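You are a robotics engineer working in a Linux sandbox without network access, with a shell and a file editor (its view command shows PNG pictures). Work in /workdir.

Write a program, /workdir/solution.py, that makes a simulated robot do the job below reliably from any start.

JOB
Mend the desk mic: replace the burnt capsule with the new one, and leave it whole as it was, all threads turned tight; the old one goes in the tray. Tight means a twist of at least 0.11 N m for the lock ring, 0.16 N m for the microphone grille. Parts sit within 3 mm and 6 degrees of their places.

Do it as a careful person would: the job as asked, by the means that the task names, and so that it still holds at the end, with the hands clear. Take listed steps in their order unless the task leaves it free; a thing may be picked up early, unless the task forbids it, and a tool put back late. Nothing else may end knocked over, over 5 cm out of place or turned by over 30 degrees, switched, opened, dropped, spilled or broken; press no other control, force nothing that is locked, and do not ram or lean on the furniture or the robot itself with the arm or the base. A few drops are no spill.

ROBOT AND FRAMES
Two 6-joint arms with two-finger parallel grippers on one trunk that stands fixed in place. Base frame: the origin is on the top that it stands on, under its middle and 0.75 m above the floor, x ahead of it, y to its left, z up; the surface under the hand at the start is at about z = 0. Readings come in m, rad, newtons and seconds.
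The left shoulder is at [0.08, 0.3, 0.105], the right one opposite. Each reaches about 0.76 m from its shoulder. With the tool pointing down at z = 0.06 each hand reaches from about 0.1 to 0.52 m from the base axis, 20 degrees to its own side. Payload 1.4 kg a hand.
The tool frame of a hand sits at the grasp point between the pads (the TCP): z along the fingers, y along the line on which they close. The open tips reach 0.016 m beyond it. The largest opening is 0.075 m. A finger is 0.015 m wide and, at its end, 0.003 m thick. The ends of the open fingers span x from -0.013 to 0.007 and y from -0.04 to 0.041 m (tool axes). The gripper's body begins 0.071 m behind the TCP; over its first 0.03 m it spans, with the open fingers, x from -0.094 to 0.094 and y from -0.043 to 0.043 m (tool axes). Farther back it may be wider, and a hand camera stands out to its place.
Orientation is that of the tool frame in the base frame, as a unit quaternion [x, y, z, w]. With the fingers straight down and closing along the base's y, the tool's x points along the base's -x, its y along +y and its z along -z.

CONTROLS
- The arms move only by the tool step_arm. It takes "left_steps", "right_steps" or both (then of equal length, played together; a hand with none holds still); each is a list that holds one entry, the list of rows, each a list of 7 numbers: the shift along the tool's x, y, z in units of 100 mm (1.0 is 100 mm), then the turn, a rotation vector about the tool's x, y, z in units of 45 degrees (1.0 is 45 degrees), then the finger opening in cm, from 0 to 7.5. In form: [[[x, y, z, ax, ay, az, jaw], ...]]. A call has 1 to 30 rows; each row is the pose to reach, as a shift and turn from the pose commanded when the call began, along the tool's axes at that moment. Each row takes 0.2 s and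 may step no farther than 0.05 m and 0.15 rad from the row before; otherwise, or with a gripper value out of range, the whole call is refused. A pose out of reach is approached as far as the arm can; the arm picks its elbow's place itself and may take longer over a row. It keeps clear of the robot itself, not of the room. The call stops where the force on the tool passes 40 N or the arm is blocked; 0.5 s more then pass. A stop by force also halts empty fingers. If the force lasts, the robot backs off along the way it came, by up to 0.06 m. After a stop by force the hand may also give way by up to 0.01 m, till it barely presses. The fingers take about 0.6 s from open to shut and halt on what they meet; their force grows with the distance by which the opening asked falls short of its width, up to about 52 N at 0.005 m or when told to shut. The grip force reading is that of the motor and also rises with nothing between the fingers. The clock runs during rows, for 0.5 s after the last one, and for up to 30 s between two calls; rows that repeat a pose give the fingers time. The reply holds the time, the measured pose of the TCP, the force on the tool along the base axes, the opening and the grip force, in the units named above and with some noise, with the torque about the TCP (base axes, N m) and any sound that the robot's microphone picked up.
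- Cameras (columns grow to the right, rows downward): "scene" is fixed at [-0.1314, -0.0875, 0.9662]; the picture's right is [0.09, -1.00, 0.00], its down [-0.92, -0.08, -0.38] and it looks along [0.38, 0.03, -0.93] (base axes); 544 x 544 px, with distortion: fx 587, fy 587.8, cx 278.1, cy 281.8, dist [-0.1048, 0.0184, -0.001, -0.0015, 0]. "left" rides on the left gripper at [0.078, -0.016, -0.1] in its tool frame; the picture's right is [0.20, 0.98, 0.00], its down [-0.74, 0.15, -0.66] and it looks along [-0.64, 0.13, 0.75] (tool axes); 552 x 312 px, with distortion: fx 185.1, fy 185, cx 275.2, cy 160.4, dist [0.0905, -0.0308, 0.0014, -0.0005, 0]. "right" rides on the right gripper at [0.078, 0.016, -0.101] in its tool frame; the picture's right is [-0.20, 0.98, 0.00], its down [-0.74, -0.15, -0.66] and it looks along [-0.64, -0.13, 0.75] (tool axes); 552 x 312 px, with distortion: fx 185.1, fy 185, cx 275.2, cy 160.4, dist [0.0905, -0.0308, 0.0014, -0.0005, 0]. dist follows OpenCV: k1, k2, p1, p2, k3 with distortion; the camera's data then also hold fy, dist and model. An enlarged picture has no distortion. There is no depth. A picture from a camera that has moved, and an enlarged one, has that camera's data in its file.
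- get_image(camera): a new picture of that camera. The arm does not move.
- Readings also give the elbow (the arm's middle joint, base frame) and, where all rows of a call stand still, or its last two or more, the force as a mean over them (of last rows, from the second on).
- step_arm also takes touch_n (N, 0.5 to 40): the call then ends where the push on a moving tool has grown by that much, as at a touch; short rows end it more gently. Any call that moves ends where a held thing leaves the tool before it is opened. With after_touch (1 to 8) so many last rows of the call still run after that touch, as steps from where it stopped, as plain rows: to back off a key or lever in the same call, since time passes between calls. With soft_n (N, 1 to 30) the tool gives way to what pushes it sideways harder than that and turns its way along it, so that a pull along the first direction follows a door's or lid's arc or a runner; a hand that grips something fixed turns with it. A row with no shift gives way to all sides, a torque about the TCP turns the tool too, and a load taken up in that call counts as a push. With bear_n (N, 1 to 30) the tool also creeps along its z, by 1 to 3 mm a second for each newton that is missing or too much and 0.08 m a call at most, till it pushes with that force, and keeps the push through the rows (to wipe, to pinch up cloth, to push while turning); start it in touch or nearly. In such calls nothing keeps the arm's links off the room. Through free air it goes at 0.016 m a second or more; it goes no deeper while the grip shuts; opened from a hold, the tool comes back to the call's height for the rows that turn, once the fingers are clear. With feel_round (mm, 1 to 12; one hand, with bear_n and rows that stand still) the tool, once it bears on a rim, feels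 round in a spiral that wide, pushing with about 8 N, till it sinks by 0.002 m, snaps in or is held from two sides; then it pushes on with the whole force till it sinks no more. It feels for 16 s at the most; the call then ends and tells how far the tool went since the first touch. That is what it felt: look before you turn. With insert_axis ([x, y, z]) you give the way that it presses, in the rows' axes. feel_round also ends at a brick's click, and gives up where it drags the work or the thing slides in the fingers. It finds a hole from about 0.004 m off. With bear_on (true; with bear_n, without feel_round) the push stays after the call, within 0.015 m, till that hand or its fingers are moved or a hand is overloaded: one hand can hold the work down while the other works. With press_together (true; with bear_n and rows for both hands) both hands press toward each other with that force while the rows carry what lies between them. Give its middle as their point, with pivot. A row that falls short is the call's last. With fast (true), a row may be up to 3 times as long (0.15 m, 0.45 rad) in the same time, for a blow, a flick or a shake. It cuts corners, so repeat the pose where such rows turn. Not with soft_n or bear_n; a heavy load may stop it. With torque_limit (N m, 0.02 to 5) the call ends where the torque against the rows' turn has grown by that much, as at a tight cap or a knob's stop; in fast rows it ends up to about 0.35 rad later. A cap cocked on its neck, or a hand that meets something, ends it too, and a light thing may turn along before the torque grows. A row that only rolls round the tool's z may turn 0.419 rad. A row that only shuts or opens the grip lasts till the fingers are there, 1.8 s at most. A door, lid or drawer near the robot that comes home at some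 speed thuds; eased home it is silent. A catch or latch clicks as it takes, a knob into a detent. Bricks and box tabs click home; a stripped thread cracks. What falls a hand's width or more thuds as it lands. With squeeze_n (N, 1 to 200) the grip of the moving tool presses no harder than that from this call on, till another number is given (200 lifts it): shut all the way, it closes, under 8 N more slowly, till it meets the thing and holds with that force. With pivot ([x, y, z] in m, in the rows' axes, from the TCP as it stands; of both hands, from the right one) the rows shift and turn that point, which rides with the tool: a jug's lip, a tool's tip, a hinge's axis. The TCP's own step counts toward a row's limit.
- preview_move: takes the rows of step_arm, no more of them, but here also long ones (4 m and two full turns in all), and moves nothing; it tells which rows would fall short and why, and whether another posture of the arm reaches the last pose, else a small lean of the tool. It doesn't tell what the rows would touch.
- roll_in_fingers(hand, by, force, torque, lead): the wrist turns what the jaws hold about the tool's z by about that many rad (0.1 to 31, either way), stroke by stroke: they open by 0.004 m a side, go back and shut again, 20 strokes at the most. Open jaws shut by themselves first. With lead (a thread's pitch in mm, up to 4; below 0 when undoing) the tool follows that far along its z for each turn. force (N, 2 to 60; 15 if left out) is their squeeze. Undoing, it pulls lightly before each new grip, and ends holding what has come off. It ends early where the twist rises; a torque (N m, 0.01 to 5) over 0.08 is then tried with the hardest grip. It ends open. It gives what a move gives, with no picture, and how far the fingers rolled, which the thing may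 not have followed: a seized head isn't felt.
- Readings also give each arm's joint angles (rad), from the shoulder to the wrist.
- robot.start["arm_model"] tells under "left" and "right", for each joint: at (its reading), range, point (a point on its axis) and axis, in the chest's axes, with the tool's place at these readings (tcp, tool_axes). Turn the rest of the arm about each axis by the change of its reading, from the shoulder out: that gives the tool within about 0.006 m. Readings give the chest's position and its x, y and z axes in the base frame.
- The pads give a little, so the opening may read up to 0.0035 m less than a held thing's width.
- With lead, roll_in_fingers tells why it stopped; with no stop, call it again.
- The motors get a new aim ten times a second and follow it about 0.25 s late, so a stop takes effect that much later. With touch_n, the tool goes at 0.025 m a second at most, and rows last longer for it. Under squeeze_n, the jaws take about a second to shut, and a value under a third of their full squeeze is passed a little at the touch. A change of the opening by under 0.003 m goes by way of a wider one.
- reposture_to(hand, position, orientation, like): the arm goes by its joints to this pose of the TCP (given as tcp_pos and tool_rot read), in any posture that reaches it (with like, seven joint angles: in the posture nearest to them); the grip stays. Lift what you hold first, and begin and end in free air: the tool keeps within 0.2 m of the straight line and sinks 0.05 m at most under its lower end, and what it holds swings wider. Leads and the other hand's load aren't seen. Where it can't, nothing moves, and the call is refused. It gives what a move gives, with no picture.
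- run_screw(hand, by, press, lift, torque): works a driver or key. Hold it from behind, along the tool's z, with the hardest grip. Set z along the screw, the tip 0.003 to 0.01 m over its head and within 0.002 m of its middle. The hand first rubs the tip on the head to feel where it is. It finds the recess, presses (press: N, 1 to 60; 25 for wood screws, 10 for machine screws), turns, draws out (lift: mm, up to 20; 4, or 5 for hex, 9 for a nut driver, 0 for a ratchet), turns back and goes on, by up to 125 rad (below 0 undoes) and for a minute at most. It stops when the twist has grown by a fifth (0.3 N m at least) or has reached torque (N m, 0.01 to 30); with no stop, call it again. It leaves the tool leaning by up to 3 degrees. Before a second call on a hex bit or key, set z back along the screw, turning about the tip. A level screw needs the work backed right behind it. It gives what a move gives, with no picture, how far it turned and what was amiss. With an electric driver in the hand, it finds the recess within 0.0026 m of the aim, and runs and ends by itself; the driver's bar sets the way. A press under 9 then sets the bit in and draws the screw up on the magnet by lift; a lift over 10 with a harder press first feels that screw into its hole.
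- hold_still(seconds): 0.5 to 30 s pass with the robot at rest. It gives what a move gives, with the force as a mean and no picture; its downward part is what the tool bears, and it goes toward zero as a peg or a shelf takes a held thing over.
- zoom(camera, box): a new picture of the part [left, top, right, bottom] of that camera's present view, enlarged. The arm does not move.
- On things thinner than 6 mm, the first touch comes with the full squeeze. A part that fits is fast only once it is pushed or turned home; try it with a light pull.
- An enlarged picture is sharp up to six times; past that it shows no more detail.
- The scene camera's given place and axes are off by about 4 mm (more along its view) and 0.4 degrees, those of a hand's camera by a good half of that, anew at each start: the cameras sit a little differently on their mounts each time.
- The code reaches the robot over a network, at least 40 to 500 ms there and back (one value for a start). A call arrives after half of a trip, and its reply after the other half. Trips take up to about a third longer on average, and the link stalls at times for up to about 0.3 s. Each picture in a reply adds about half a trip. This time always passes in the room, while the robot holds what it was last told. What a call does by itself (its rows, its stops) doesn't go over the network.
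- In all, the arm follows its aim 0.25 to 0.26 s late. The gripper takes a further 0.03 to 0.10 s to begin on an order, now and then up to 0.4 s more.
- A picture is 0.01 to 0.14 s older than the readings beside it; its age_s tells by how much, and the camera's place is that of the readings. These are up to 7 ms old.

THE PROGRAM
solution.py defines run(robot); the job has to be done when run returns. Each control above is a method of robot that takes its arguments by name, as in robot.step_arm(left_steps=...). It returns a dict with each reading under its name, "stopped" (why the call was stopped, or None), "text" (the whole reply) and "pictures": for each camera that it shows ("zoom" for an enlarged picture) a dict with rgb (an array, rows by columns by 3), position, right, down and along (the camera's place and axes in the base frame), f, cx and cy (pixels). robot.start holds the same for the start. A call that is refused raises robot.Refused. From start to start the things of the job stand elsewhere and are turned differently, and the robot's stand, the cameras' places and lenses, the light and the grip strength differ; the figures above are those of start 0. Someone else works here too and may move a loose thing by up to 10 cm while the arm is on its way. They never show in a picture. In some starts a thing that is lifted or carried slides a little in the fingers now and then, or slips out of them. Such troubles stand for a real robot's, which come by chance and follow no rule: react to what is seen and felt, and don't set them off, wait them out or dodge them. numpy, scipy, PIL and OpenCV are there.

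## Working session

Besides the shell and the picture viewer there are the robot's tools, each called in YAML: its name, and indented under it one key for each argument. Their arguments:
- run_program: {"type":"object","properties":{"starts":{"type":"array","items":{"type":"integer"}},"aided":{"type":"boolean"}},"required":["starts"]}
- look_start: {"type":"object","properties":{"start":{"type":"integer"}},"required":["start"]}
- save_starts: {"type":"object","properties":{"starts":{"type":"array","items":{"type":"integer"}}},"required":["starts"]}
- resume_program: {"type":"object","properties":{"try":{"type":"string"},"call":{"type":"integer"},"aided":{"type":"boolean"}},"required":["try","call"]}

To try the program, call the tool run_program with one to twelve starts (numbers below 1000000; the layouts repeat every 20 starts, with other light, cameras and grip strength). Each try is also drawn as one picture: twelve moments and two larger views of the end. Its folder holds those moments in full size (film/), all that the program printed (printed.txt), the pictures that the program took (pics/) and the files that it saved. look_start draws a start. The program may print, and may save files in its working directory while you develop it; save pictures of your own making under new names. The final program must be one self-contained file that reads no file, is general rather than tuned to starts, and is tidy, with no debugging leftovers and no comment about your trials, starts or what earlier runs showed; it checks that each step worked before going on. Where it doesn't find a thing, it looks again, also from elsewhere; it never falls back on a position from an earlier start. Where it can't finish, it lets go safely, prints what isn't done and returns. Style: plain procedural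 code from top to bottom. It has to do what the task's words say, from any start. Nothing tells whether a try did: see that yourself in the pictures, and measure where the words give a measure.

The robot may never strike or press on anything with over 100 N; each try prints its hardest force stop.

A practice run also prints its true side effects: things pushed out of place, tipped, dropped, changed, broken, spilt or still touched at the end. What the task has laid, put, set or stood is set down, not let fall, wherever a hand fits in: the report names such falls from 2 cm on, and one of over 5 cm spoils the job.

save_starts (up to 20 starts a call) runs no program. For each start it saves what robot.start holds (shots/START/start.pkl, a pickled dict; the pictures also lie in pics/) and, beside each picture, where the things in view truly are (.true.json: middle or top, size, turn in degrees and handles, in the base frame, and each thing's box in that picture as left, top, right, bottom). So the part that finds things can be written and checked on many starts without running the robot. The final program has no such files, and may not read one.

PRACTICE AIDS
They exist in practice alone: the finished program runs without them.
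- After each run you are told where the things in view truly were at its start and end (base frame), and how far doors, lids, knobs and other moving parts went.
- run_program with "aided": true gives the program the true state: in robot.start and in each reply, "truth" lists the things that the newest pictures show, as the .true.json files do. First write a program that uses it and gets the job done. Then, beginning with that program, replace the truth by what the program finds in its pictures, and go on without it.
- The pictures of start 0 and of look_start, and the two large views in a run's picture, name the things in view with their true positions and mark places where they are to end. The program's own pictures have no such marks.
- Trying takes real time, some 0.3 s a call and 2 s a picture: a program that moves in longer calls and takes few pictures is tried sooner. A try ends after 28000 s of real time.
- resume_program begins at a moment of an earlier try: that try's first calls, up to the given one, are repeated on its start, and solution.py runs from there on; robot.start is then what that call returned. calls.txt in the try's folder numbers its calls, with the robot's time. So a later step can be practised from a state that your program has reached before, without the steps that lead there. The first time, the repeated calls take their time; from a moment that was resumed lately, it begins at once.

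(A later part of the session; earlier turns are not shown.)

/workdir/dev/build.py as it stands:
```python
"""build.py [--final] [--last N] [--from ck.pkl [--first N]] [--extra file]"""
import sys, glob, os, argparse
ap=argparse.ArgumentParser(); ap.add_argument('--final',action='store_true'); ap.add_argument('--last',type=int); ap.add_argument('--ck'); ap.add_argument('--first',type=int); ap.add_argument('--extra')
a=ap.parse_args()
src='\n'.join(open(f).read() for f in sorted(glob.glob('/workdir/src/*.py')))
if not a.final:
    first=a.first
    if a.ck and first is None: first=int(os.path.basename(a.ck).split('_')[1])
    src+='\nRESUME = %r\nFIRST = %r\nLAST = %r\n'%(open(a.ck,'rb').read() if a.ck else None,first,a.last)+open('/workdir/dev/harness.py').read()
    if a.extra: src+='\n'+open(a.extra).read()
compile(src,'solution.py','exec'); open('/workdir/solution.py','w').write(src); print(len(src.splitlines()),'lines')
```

```bash
cd /workdir && cat src/e_reach.py
```

```text
# ---------------------------------------------------------------- getting to things

def on_mic(name, lift=0.0):
    """A part on the mic's axis, lift above its seat."""
    mic = S["mic"]
    return body(name, mic["foot"] + mic["axis"] * (SEAT[name] + lift), mic["axis"])


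def stack(*leave_out):
    return [on_mic(name) for name in S["stack"] if name not in leave_out]


def loose(*leave_out):
    return [part for name, part in S["loose"].items() if name not in leave_out]


def in_hand():
    p, R = pose()
    held = S["held"]
    return [body(held["name"], p + R @ held["foot"], R @ held["axis"])] if held else []


def top(parts):
    return hull(parts)[:, 2].max()


def aim(part, yaw):
    """The hand's pose that brings the held part to where part is, or else that grasps it."""
    held = S["held"] or body(part["name"], UP * GRASP[part["name"]][0], -UP)
    R = down(yaw, part["axis"]) @ turn(np.cross(held["axis"], -UP))
    return part["foot"] - R @ held["foot"], R


def opening(name):
    return min(0.075, GRASP[name][1] + 0.024)


def clearance(p, R, width, obstacles):
    """How near the hand comes to the obstacles, its own arm's base and what is behind the board."""
    points = [(x, side * (width / 2 + out), TIP - back)
              for back, out, reach in ((0, 0.004, 0.008), (0.02, 0.007, 0.02), (0.04, 0.012, 0.031),
                                       (0.055, 0.018, 0.05), (0.07, 0.023, 0.07))
              for x in np.linspace(-reach, 0.01, 4) for side in (1, -1)]
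    points += [(x, y, -0.071) for x in np.linspace(-0.096, 0.105, 12)
               for y in np.linspace(-0.046, 0.046, 5)]
    Q = p + np.array(points) @ R.T
    posts = np.array([(*S["model"]["right"]["point"][0][:2], 0.06, 0.17)]
                     + [(*part["foot"][:2], r, part["foot"][2] + h)
                        for part in obstacles for r, h, _ in SHAPE[part["name"]]])
    aside = np.linalg.norm(Q[:, None, :2] - posts[:, :2], axis=2) - posts[:, 2]
    behind = S["far"] + 0.008 + 0.45 * (Q[:, 2] - S["floor"]) - Q[:, 0]
    return min(np.maximum(aside, Q[:, 2:] - posts[:, 3]).min(), 0.8 * behind.min())


def best_yaw(part):
    """The hand's yaw that leaves most room at a part on the desk, and that room."""
    obstacles, middle = stack() + loose(part["name"]), azimuth(part["foot"])
    room, yaw = max((min(0.022, clearance(*aim(part, yaw), opening(part["name"]), obstacles))
                     - 4e-5 * abs(yaw - middle), yaw) for yaw in middle + np.arange(-105, 106, 15))
    return yaw, room


def safe_height():
    """A height at which the hand clears everything, even if its part slides to the fingertips."""
    below = max(overhang() + 0.02, TIP + height(S["held"]["name"]) - 0.005) if S["held"] else 0.03
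    return top(stack() + loose()) + below


def travel(p, R):
    """Goes over the top of everything to above p."""
    here, high = pose()[0], max(safe_height(), p[2])
    if here[2] < high - 0.004:
        move(np.r_[here[:2], high], step=0.012)
    target = np.r_[p[:2], high]
    stopped = move(target, R, step=0.025)
    if stopped or off_by(target, R) > 0.015:
        raise Trouble("the hand can't get to its place")


def lower(p, R, expected=0.0):
    """Moves gently to a pose; tells whether something stopped the hand. The joints' friction can
    feel like a touch, so one that comes farther than expected from p has to repeat itself."""
    stalls, lowest = 0, pose()[0][2]
    for touches in range(14):
        if not move(p, R, step=0.004, touch_n=min(9, 5 + 0.5 * touches + stalls)):
            return False
        stalls = stalls + 1 if pose()[0][2] > lowest - 0.0012 else 0
        lowest = min(lowest, pose()[0][2])
        if stalls == 2 or off_by(p, R) < expected:
            break
    return True


def locate(parts, others, reach=0.006, tilts=(0,), lifts=(0,), picture=None):
    """Looks at parts that stand about where they are thought to. Gives None if they don't.
    The grille mirrors the board, so little of its outline shows there and its mesh is sought."""
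    picture = picture or close_view(hull(parts), reach + 0.004)
    guesses = [shifted(parts, lift * UP, (a, b, 0), parts[-1]["foot"])
               for a in tilts for b in tilts for lift in lifts]
    parts = slide(picture, guesses, others, grid(X, Y, reach, 0.001), 0.001)
    shiny = parts[0]["name"] == "grille" and parts[0]["foot"][2] < S["floor"] + 0.04
    tilt, rise = 0.012 + max(tilts), 0.001 if shiny else 0.6 * reach
    parts, share = fit(picture, parts, others, (reach, reach, rise, tilt, tilt, 1e-4))
    return parts if share > 0.5 or shiny and share > 0.15 and meshed(picture, parts[0]) else None


def see_mic(*leave_out, **options):
    """Updates the mic's place from a close look; tells whether it was seen."""
    S["mic"] = shifted([S["mic"]], 0, np.cross(S["mic"]["axis"], UP), S["mic"]["foot"] + 0.08 * UP)[0]
    if "grille" not in S["stack"]:
        leave_out += ("liner",)
    held = in_hand()
    others = held + [part for part in stack(*[part["name"] for part in held])
                     if part["name"] in leave_out]
    found = locate(stack(*leave_out), others, **options)
    if found:
        S["mic"] = found[0]
    return bool(found)


def wide_views():
    """Pictures of the desk from ever more places."""
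    travel(*pose())
    yield wide_view()
    yield call("get_image", camera="scene")["pictures"]["scene"]
    for y, yaw in ((-0.15, -10), (-0.38, -10), (0.0, 20), (-0.15, -60), (-0.15, 100)):
        travel(np.array([0.26, y, 0.19]), down(yaw))
        yield wide_view()


def search(parts, others):
    """Likely places of parts that stand on the desk, each offered once."""
    tried = []
    for picture in wide_views():
        score, found = spot(picture, parts, others, tried)
        if score > 0.25:
            yield found[0]
            tried.append(found[0]["foot"])
    raise Trouble("the %s is not to be seen" % parts[0]["name"])


def over_mic(yaw, room=0.0):
    travel(S["mic"]["foot"] + UP * (safe_height() + room - S["mic"]["foot"][2]), down(yaw))


def find_mic(side, room=0.0, tilts=(0,), leave_out=()):
    """Brings the hand over the mic, turned by side from the arm's heading, and locates the mic."""
    places = search(stack(*leave_out), loose())
    while True:
        over_mic(azimuth(S["mic"]["foot"]) + side, room)
        if see_mic(*leave_out, reach=0.03 if len(tilts) > 1 else 0.016, tilts=tilts):
            return
        S["mic"] = next(places)


def find_on_mic(name):
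    """A part that is on the mic or has caught on top of it, or None."""
    find_mic(0, height(name), leave_out=[name])
    lifts = np.arange(0, top(stack(name)) + 0.004 - on_mic(name)["foot"][2], 0.004)
    picture = close_view(hull([on_mic(name), on_mic(name, lifts[-1])]), 0.03)
    found = locate([on_mic(name)], stack(name), lifts=lifts, picture=picture)
    if found and colour_scores(picture, against_board(picture), found, stack(name),
                               np.zeros((1, 3))) > 0.18:
        return found[0]
    return None


def find_part(name):
    """Brings the hand over a loose part and locates it. Gives the yaw to grasp it with."""
    places = search([body(name, (0, 0, 0))], stack() + loose(name))
    while True:
        if name in S["loose"]:
            part = body(name, S["loose"][name]["foot"])
            yaw, room = best_yaw(part)
            travel(*aim(part, yaw))
            found = locate([part], stack() + loose(name), reach=0.02)
            if found and room < -0.004:
                raise Trouble("there is no room for the hand at the " + name)
            if found:
                S["loose"][name] = found[0]
                return yaw
        S["loose"][name] = next(places)


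def find_tray():
    for picture in wide_views():
        tray = spot_tray(picture)
        if tray is not None:
            return tray
    raise Trouble("the tray is not to be seen")


def free_spot(name):
    """A place on the board where a part can stand and be grasped again, and the yaw for it."""
    over_mic(-10)
    bare = bare_board(wide_view())
    P = plane()[bare]
    room = cv2.distanceTransform(bare.astype(np.uint8), cv2.DIST_L2, 5)[bare] * CELL - radius(name)
    away = np.linalg.norm((P - S["mic"]["foot"])[:, :2], axis=1)
    room = np.minimum(room + 0.004, away - 0.08)
    for part in loose(name):
        apart = np.linalg.norm((P - part["foot"])[:, :2], axis=1)
        room = np.minimum(room, apart - radius(name) - radius(part["name"]) - 0.02)
    reach = np.linalg.norm((P - S["model"]["right"]["point"][0])[:, :2], axis=1)
    scores, options = np.minimum(room, 0.022) - 0.05 * away - 0.08 * np.maximum(reach - 0.34, 0), []
    while len(options) < 10 and (room[scores > -1] > 0.006).any():
        i = np.where(room > 0.006, scores, -1).argmax()
        yaw, gap = best_yaw(body(name, P[i]))
        options.append((scores[i] + gap, gap, yaw, tuple(P[i])))
        scores[np.linalg.norm(P - P[i], axis=1) < 0.025] = -1
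    if not options or max(options)[1] < 0.004:
        raise Trouble("there is no room on the board for the " + name)
    return body(name, max(options)[3]), max(options)[2]
```

```bash
cd /workdir && cat src/f_job.py
```

```text
# ---------------------------------------------------------------- handling the parts

def shut(part):
    """Grips a part that is between the fingers, and notes how it lies in them."""
    name = part["name"]
    jaws(0, squeeze_n=GRASP[name][2])
    if not holds(name):
        raise Trouble("the fingers missed the " + name)
    p, R = pose()
    S["held"] = body(name, R.T @ (part["foot"] - p) * [1, 0, 1],
                     unit(R.T @ part["axis"] * [1, 0, 1]))


def release(width):
    S["held"] = None
    ease()
    jaws(width)


def see_in_fingers(picture=None):
    """Locates the held part in the fingers, where it may have tipped or slid."""
    name, (p, R) = S["held"]["name"], pose()
    picture, rest = picture or close_view(hull(in_hand()), 0.015), stack(name)
    slid = [(drop, 0) for drop in np.arange(-0.012, max(0.013, covered()), 0.012)]
    tipped = [(0, tilt) for tilt in (-0.3, -0.2, 0.2, 0.3)]
    share = 0
    for changes, enough, handicap in (([(0, 0)], 1, 0), (slid, 0.75, 0.08), (tipped, 0.62, 0.15)):
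        if share < enough:
            guesses = [shifted(in_hand(), R[:, 2] * drop, R[:, 1] * tilt, p)
                       for drop, tilt in changes]
            guess = slide(picture, guesses, rest, grid(R[:, 0], R[:, 2], 0.008, 0.0008), 0.0008)
            found = fit(picture, guess, rest, (0.007, 0.002, 0.007, 0.006, 0.01, 1e-4), R)
            if found[1] - handicap >= share:
                held, share = found
    if share < (0.3 if name == "grille" else 0.4):
        raise Trouble("the %s is not to be seen in the fingers" % name)
    S["held"] = body(name, R.T @ (held[0]["foot"] - p), R.T @ held[0]["axis"])


def covered():
    """How much of the held part's height lies between the fingers."""
    return height(S["held"]["name"]) + TIP - overhang()


def held_well():
    name = S["held"]["name"]
    return overhang() - GRASP[name][0] < 0.6 * covered() and S["held"]["axis"][2] < -0.99


def see_held():
    """Locates the held part and the mic in one picture.
    Gives the part's height over its seat and its shift from the mic's axis."""
    name = S["held"]["name"]
    picture = close_view(hull(stack(name) + in_hand()), 0.005)
    see_in_fingers(picture)
    if not see_mic(name, picture=picture):
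        raise Trouble("the mic has moved")
    return from_seat(in_hand()[0])


def from_seat(part):
    offset, axis = part["foot"] - on_mic(part["name"])["foot"], S["mic"]["axis"]
    return offset @ axis, offset - axis * (offset @ axis)


def grip_on_mic(name, lift, yaw):
    """Closes the fingers, which are already round it, on a part of the mic."""
    for _ in range(3):
        settle(*aim(on_mic(name, lift), yaw), within=0.0012)
        if not see_mic(name):
            raise Trouble("the mic has moved")
        if np.linalg.norm(pose()[0] - aim(on_mic(name, lift), yaw)[0]) < 0.002:
            break
    shut(on_mic(name, lift))


def reach_round(name, side):
    """Lowers the open fingers round a part on the mic. Gives the hand's yaw."""
    jaws(opening(name))
    find_mic(side)
    yaw = azimuth(S["mic"]["foot"]) + side
    settle(*aim(on_mic(name, top(stack()) + TIP + 0.008 - aim(on_mic(name), yaw)[0][2]), yaw))
    if lower(*aim(on_mic(name), yaw)):
        raise Trouble("the fingers met something over the " + name)
    return yaw


def stroke(name, lift, sweep, press, step, **options):
    """Turns the held part by sweep degrees along its thread, pushing down with press (N).
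    Gives the angle that it went and whether it was stopped."""
    first = heading()
    turns = np.r_[0, np.linspace(0, sweep, int(abs(sweep) / step) + 2)]
    stopped = follow([aim(on_mic(name, lift + PITCH * t / 360), first + t) for t in turns],
                     press, **options)
    return (heading() - first - sweep / 2 + 180) % 360 - 180 + sweep / 2, bool(stopped)


def take_anew(name, lift, yaw):
    """Lets go of a threaded part, turns the hand round it to yaw and grips it again."""
    release(GRASP[name][1] + 0.016)
    move(*aim(on_mic(name, lift), yaw), fast=True)
    grip_on_mic(name, lift, yaw)


def lifts_off(name):
    """Draws the held part up a little, and puts it back if the mic comes along."""
    move(*aim(on_mic(name, THREAD + 0.009), heading()), step=0.003)
    if see_held()[0] > THREAD + 0.0025:
        return True
    lower(*aim(on_mic(name), heading()), THREAD + 0.002)
    return False


def unscrew(name, yaw):
    """Turns the held part till it lifts off its thread."""
    if name in S["upset"] and lifts_off(name):
        return
    turned = lift = 0
    for _ in range(12):
        turned += stroke(name, lift, 2 * SWING, 3 if turned else 10, 15, fast=True)[0]
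        lift = THREAD * min(1, turned / TURNS)
        if turned > TURNS + 90 and lifts_off(name):
            return
        take_anew(name, lift, yaw)
    raise Trouble("the %s does not come off" % name)


def take_off(name):
    yaw = reach_round(name, -SWING if name in TIGHT else 0)
    grip_on_mic(name, 0, yaw)
    if name in TIGHT:
        unscrew(name, yaw)
    S["stack"].remove(name)
    clear = top(stack()) + 0.008 - on_mic(name)["foot"][2]
    for _ in range(3):
        move(*aim(on_mic(name, clear), heading()), step=0.005)
        if see_held()[0] > clear - 0.006:
            return
    raise Trouble("the %s does not come off" % name)


def pick_up(name):
    jaws(opening(name))
    yaw = find_part(name)
    part = S["loose"][name]
    p, R = aim(part, yaw)
    settle(np.r_[p[:2], top([part]) + TIP + 0.01], R, within=0.002)
    found = locate([body(name, part["foot"])], stack() + loose(name))
    if not found or lower(*aim(found[0], yaw)):
        raise Trouble("the %s is not where it was" % name)
    settle(*aim(found[0], yaw), within=0.0012)
    shut(found[0])
    del S["loose"][name]
    travel(*pose())
    see_in_fingers()


def set_down(part, yaw):
    """Stands the held part at this place, and looks whether it stands there."""
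    name = part["name"]
    travel(*aim(part, yaw))
    see_in_fingers()
    for above in (0.045, 0.025):
        move(*aim(shifted([part], above * UP)[0], yaw))
    move(*aim(shifted([part], -0.005 * UP)[0], yaw), step=0.004, touch_n=12)
    placed = in_hand()[0]
    if placed["foot"][2] > part["foot"][2] + 0.012:
        raise Trouble("the %s could not be set down" % name)
    release(opening(name))
    S["loose"][name] = body(name, np.r_[placed["foot"][:2], part["foot"][2] + 0.001])
    p, R = pose()
    move(np.r_[p[:2], top([placed]) + TIP + 0.012], step=0.008)
    found = locate([S["loose"][name]], stack() + loose(name), reach=0.015)
    if not found:
        raise Trouble("the %s does not stand" % name)
    S["loose"][name] = found[0]


def put_in_tray():
    name = S["held"]["name"]
    over_mic(-10)
    tray = find_tray()
    for _ in range(3):
        place = body(name, tray - 0.012 * unit(np.r_[(tray - S["model"]["right"]["point"][0])[:2], 0]))
        travel(*aim(place, azimuth(tray)))
        last, tray = tray, find_tray()
        if np.linalg.norm(tray - last) < 0.025:
            return set_down(body(name, place["foot"] + tray - last), azimuth(tray))
    raise Trouble("the tray does not stay in one place")


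def line_up(name, yaw, nudge):
    """Brings the held part down the mic's axis, shifted by nudge, till it is about to enter."""
    entry, play_left = ENTRY[name]
    first = top(stack()) + 0.008 - on_mic(name)["foot"][2]
    for lift in [*np.arange(first, entry + 0.0015, -0.004)] + [entry] * 4:
        if not held_well():
            raise Trouble("the %s has slid in the fingers" % name)
        move(*aim(shifted([on_mic(name, lift)], nudge)[0], yaw), step=0.008, lead=0.75)
        if np.linalg.norm(see_held()[1] - nudge) < play_left and lift == entry:
            return


def put_on(name):
    """Lowers the held part onto the mic, as far as it goes without turning. Where it catches,
    the next tries begin a little to either side along the camera's view, which is least sure."""
    side = SWING if name in TIGHT else 0
    find_mic(side)
    yaw, rest = azimuth(S["mic"]["foot"]) + side, THREAD * (name in TIGHT)
    see_held()
    for nudge in (0, 0.0015, -0.0015):
        line_up(name, yaw, nudge * down(yaw)[:, 0])
        lower(*aim(on_mic(name, rest - 0.008), yaw), 0.009)
        if see_held()[0] < rest + 0.0025:
            S["stack"].append(name)
            return
    raise Trouble("the %s does not go on" % name)


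def screw_home(name):
    """Turns the held part down its thread, in short strokes at the end, till the twist is well
    over what is asked: the wrist's friction is part of what is read. The push keeps the mic from
    turning along."""
    yaw, turned, left, twists = azimuth(S["mic"]["foot"]) + SWING, 0, 2 * SWING, []
    while len(twists) < 3 or np.mean(twists[-3:]) < TIGHT[name] + 0.13:
        lift = THREAD * max(0, 1 - turned / TURNS)
        if turned > TURNS + 500 or len(twists) > 12:
            raise Trouble("the %s does not get tight" % name)
        if left < 6:
            take_anew(name, lift, yaw)
            left = 2 * SWING
        if twists or turned > TURNS - 30:
            went, stopped = stroke(name, lift, -7, 8 + len(twists), 4)
        else:
            went, stopped = stroke(name, lift, -min(left, TURNS - 15 - turned), 7, 8.4,
                                   torque_limit=0.15)
        turned, left, twist = turned - went, left + went, S["reading"]["right_torque"][2]
        twists = twists + [twist] if stopped or twist > 0.13 else []
    if turned < TURNS - 300:
        raise Trouble("the %s jams on its thread" % name)


def is_home(name):
    """Lets go, draws the hand back and looks whether a part on the mic sits in its place."""
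    release(opening(name))
    over_mic(heading())
    found = see_mic(name) and locate([on_mic(name)], stack(name), reach=0.004)
    if not found:
        return False
    high, aside = from_seat(found[0])
    return abs(high) < 0.0025 and np.linalg.norm(aside) < 0.003


# ---------------------------------------------------------------- the job

def begin(robot):
    start = robot.start
    S.update(robot=robot, reading=start, model=start["arm_model"], lens=start["pictures"]["right"],
             chest=np.array(start["chest position"]), zero=np.zeros(6), lag=np.zeros(6),
             jaw={"right": 7.5, "left": 7.5}, held=None, floor=0.005, far=0.36, loose={},
             upset=set(),
             stack=["mic", "burnt capsule", "lock ring", "liner", "grille", "windscreen"])
    p, R = pose()
    S["mount"] = {"position": R.T @ (S["lens"]["position"] - p),
                  **{k: R.T @ S["lens"][k] for k in AXES}}
    S["mic"] = body("mic", (0, 0, S["floor"]))


def clear_left():
    """Draws the left arm in and swings it aside, out of the right arm's way to the tray."""
    aims = [joints("left")]
    p, R, _ = forward(aims[0], "left")
    base, swing = np.array(S["model"]["left"]["point"][0]) * [1, 1, 0], turn(UP * np.radians(55))
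    for pose_ in ((p + [-0.04, 0, 0.035], R), (base + swing @ [0.27, 0, 0.16], down(55))):
        aims.append(solve(*pose_, aims[-1], TIP, "left"))
    if play(aims, "left"):
        raise Trouble("the left arm is blocked")


def level():
    """Measures the errors of the wrist's joints: from whichever side the hand looks at it,
    the mic stands upright and in one place."""
    def errors(x):
        rows = [x[:3] / 0.06]
        for q, point, axis in views:
            p, R, _ = forward(q + np.r_[0, 0, 0, x[:3]])
            rows += [(p + R @ point - x[3:]) / 0.0006, (R @ axis)[:2] / 0.004]
        return np.concatenate(rows)

    views, measured = [], measure_mount()
    S["mic"] = spot(S["robot"].start["pictures"]["scene"], stack(), [])[1][0]
    for side in (0, 55, SWING, -55, -SWING):
        before = S["mic"]["foot"]
        if not measured:
            over_mic(azimuth(before) + side, 0.012)
            measured = measure_mount()
        find_mic(side, 0.004 if views else 0.014, (0,) if views else (0, -0.07, 0.07))
        if np.linalg.norm(S["mic"]["foot"] - before) > 0.012:
            views.clear()
        (p, R), axis = pose(), S["mic"]["axis"]
        point = S["mic"]["foot"] + 0.1 * axis
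        views.append((joints(), R.T @ (point - p), R.T @ axis))
        x = least_squares(errors, np.r_[S["zero"][3:], point], loss="soft_l1", x_scale=0.01).x
        S["zero"][3:], S["mic"], S["floor"] = x[:3], body("mic", x[3:] - 0.1 * UP), x[5] - 0.1


def survey():
    """Notes the far edge of the board and the place of the new capsule."""
    over_mic(-10)
    picture = wide_view()
    bare = bare_board(picture)
    if bare.sum() < 500:
        raise Trouble("the board is not to be seen")
    S["far"] = np.percentile(plane()[bare][:, 0], 99) + 0.008
    score, found = spot(picture, [body("capsule", (0, 0, 0))], stack())
    if score > 0.4:
        S["loose"]["capsule"] = found[0]


def size_up(_):
    clear_left()
    level()
    survey()


def get(name):
    if name in S["stack"]:
        take_off(name)
    elif not S["held"]:
        pick_up(name)


def remove(name):
    get(name)
    set_down(*free_spot(name))


def discard(name):
    get(name)
    put_in_tray()
    if np.linalg.norm((S["loose"][name]["foot"] - find_tray())[:2]) > 0.042:
        raise Trouble("the %s is not in the tray" % name)


def refit(name):
    if name in S["stack"]:
        take_off(name)
    for _ in range(3):
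        if S["held"]:
            set_down(*free_spot(name))
        pick_up(name)
        if held_well():
            break
    else:
        raise Trouble("the %s keeps sliding in the fingers" % name)
    put_on(name)
    if name in TIGHT:
        screw_home(name)
    if not is_home(name):
        raise Trouble("the %s is not home" % name)


def recover(name):
    """Gets the hand clear after a step has failed, and looks where that has left the part."""
    S["upset"].add(name)
    if not (S["held"] and holds(name) and name not in S["stack"]):
        release(opening(name))
    move(pose()[0] + 0.02 * UP)
    if S["held"]:
        travel(*pose())
        see_in_fingers()
    elif name not in S["loose"]:
        S["stack"] = [other for other in S["stack"] if other != name] + [name]
        part = find_on_mic(name)
        if not part or from_seat(part)[0] > THREAD + 0.003:
            S["stack"].remove(name)
            if part:
                S["loose"][name] = part


def attempt(step, name):
    for tries_left in (3, 2, 1, 0):
        try:
            if tries_left < 3 and name in GRASP:
                recover(name)
            return step(name)
        except Trouble as trouble:
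            if not tries_left:
                raise
            print("Trying again, since", trouble)


def withdraw():
    """Stands a part that is still held on the board, or else on what is under it, and takes the
    hand away."""
    if S["held"] and S["held"]["name"] not in S["stack"]:
        try:
            set_down(*free_spot(S["held"]["name"]))
        except Trouble:
            p, R = pose()
            if S["held"] and holds(S["held"]["name"]):
                lower(np.r_[p[:2], S["floor"] + overhang()], R)
    release(0.075)
    move(pose()[0] + 0.02 * UP)
    travel(np.array([0.28, -0.32, 0.18]), down(0))


STEPS = ([(size_up, "mic")]
         + [(remove, name) for name in ("windscreen", "grille", "liner", "lock ring")]
         + [(discard, "burnt capsule")]
         + [(refit, name) for name in ("capsule", "lock ring", "liner", "grille", "windscreen")])


def run(robot):
    begin(robot)
    left = list(STEPS)
    for step, name in STEPS:
        try:
            attempt(step, name)
            left.remove((step, name))
        except Trouble as trouble:
            print("Giving that up, since", trouble)
            if step is not discard or S["held"] or name in S["stack"]:
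                break
    try:
        withdraw()
    except Trouble as trouble:
        print("The hand is not drawn back, since", trouble)
    undone = ["%s the %s" % (step.__name__.replace("_", " "), name) for step, name in left]
    print("Not done: " + ", ".join(undone) if undone else "The mic is mended.")
```

```bash
cd /workdir && python3 dev/build.py && cat dev/harness.py && ls runs | tail -20
```

```text
1432 lines

# ================================================================ dev harness
import pickle, builtins, traceback, time as _time, functools
np.set_printoptions(precision=1, suppress=True, linewidth=200)
_LOG = open("log.txt", "w")
D = {"n": 0, "depth": 0, "truth": {}, "fits": 0}
_TN = {'desk mic': 'mic', 'burnt capsule': 'burnt', 'capsule': 'capsule', 'lock ring': 'ring', 'foam liner': 'liner',
       'microphone grille': 'grille', 'foam windscreen': 'wind', 'scrap tray': 'tray'}
def log(*a): builtins.print(" " * D["depth"] + " ".join(str(x) for x in a), file=_LOG, flush=True)
def mm(v): return np.array2string(np.array(v, float) * 1000, precision=1, suppress_small=True)
_call = call
def call(control, **arguments):
    D["n"] += 1
    try:
        reply = _call(control, **arguments)
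    except Exception as e:
        D["n"] -= 1
        log("REFUSED", control, e); raise
    if control == "step_arm":
        p, R = pose()
        opts = {k: v for k, v in arguments.items() if "steps" not in k}
        extra = [l for l in reply["text"].split("\n") if not l.startswith(("left_", "right_", "time_s", "chest", "right joints", "left joints", "truth"))]
        log("#%d %.1f rows %d" % (D["n"], reply["time_s"], len(list(arguments.values())[0][0])), opts or "", mm(p), "yaw %.0f" % heading(),
            "F", reply["right_wrist_force"], "T", reply["right_torque"], "w %.1f %.0f" % (reply["right_width"] * 1000, reply["right_grip_force"]),
            " | ".join(x for x in extra if x.strip()).replace("the force on the tool changed by as much as was asked; the commanded pose now lies on the row's line, as far", "TOUCH")[:400])
    for t in reply.get("truth") or []:
        if t["name"] in _TN:
            v = (tuple(int(round(x * 1000)) for x in t.get("centre", t.get("top"))), t.get("yaw"), t.get("tilt"), t.get("foot_top_z"))
            if D["truth"].get(t["name"]) != v:
                log("   T", _TN[t["name"]], *v); D["truth"][t["name"]] = v
    return reply
_play = play
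_PL = open("play.pkl", "wb")
def play(aims, hand="right", **options):
    q0, t0, n0 = joints(hand), S["reading"]["time_s"], D["n"]
    r = _play(aims, hand, **options)
    if hand == "right":
        pickle.dump(dict(aims=np.array(aims), q0=q0, q1=joints(), t0=t0, t1=S["reading"]["time_s"], n=D["n"], stopped=r, options=options, held=bool(S["held"]),
                         pos=S["reading"]["right_tcp_pos"], rot=S["reading"]["right_tool_rot"]), _PL); _PL.flush()
    return r
_fit = fit
def fit(picture, parts, others, spread, frame=np.eye(3)):
    out, share = _fit(picture, parts, others, spread, frame)
    log("fit#%d" % D["n"], [p["name"][:5] for p in parts], "share %.2f" % share, mm(out[0]["foot"]), "axis", np.degrees(out[0]["axis"][:2]), "moved", mm(out[0]["foot"] - parts[0]["foot"]))
    D["fits"] += 1
    pickle.dump(dict(picture={k: v for k, v in picture.items() if k != "rgb"}, n=D["n"], parts=parts, others=others, spread=spread, frame=frame, out=out, share=share,
                     held=S["held"], truth=dict(D["truth"])), open("fit%03d_%04d.pkl" % (D["fits"], D["n"]), "wb"))
    return out, share
def _short(v):
    if isinstance(v, dict) and "foot" in v: return v["name"] + mm(v["foot"])
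    if isinstance(v, dict): return "{..}"
    if isinstance(v, (list, tuple)): return "(" + ", ".join(_short(x) for x in v) + ")"
    if isinstance(v, np.ndarray): return mm(v) if v.shape == (3,) else "arr"
    if isinstance(v, float): return "%.4g" % v
    return str(v)
def _wrap(name, enter=True):
    f = globals().get(name)
    if f is None: return
    def g(*a, **k):
        if enter: log(">>", name, _short(a)); D["depth"] += 1
        try: r = f(*a, **k)
        except Trouble as e:
            log("!!", name, type(e).__name__, e); raise
        finally: D["depth"] -= enter
        if r is not None: log("<<", name, _short(r), *([mm(S["held"]["foot"]), np.degrees(S["held"]["axis"][:2])] if name == "see_held" else []))
        if name == "see_in_fingers" and not a: log("<< see_in_fingers", mm(S["held"]["foot"]), np.degrees(S["held"]["axis"][:2]))
        return r
    g.__name__ = name
    globals()[name] = g
for _n in "level survey take_off pick_up set_down put_in_tray put_on screw_home unscrew line_up recover stand_up".split(): _wrap(_n)
for _n in "see_in_fingers see_held stroke is_home find_on_mic best_yaw_ free_spot spot spot_tray measure_mount".split(): _wrap(_n, False)
_is_home, _from_seat = is_home, from_seat
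def from_seat(part):
    r = _from_seat(part)
    if not S["held"]: log("<< seat_error (%.1f, %.1f)" % (r[0] * 1000, np.linalg.norm(r[1]) * 1000))
    return r
_find_part = find_part
def find_part(name):
    yaw = _find_part(name)
    log("<< find_part room %.1f" % (best_yaw(S["loose"][name])[1] * 1000))
    return yaw
def checkpoint(tag):
    state = {k: v for k, v in S.items() if k != "robot"}
    state["reading"] = {k: v for k, v in state["reading"].items() if k != "pictures"}
    state["lens"] = dict(state["lens"], rgb=state["lens"]["rgb"].shape)
    pickle.dump((state, D["n"]), open("ck_%s_%04d.pkl" % (tag, D["n"]), "wb"))
    log("== checkpoint", tag, D["n"], "zero", np.degrees(S["zero"][3:]), "mount", mm(S["mount"]["position"]), "far %.3f floor %.4f" % (S["far"], S["floor"]))
def restore(robot, blob):
    state, D["n"] = pickle.loads(blob)
    state["lens"]["rgb"] = np.zeros(state["lens"]["rgb"], np.uint8)
    S.update(state, robot=robot)
    if "right_width" in robot.start: S["reading"] = robot.start
def _step(i, f):
    def g(name):
        checkpoint("%02d" % i); log(">>>>", f.__name__, name); return f(name)
    g.__name__ = f.__name__
    return g
STEPS = [(_step(i, f), name) for i, (f, name) in enumerate(STEPS)]
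discard = [f for f, n in STEPS if f.__name__ == 'discard'][0]
_run = run
def run(robot):
    try:
        if RESUME:
            restore(robot, RESUME); resumed(robot)
        else:
            if LAST is not None: del STEPS[LAST + 1:]
            _run(robot)
        checkpoint("end")
    except Exception:
        log(traceback.format_exc()); builtins.print(traceback.format_exc()[-300:])
        checkpoint("fail")
def print(*a): log("PRINT", *a); builtins.print(*a)
def resumed(robot):
    for step, name in STEPS[FIRST:None if LAST is None else LAST + 1]:
        attempt(step, name)
_call2 = call
def call(control, **arguments):
    """Injected slips: D['drop'] = (calls to skip, row) opens the fingers for a moment."""
    if control == "step_arm" and D.get("drop") and S["held"] and "right_steps" in arguments and "squeeze_n" not in arguments:
        skip, row = D["drop"]
        rows = arguments["right_steps"][0]
        if skip or len(rows) < 3: D["drop"] = (max(0, skip - 1), row)
        else:
            row = min(row, len(rows) - 2); D["drop"] = None
            for r in rows[row:row + 2]: r[6] = S["reading"]["right_width"] * 100 + 0.7
            rows += [list(rows[-1][:6]) + [0] for _ in range(4)]
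            log("INJECT drop at row", row)
    reply = _call2(control, **arguments)
    D["last_truth"] = {**D.get("last_truth", {}), **{t["name"]: t for t in reply.get("truth") or [] if t["name"] in _TN}}
    return reply
022_start15
022_start21
022_start22
022_start25
022_start29
022_start32
022_start33
022_start34
022_start35
022_start36
022_start37
022_start38
023_start14
023_start16
023_start2
023_start9
024_start42
024_start49
024_start54
024_start56
```

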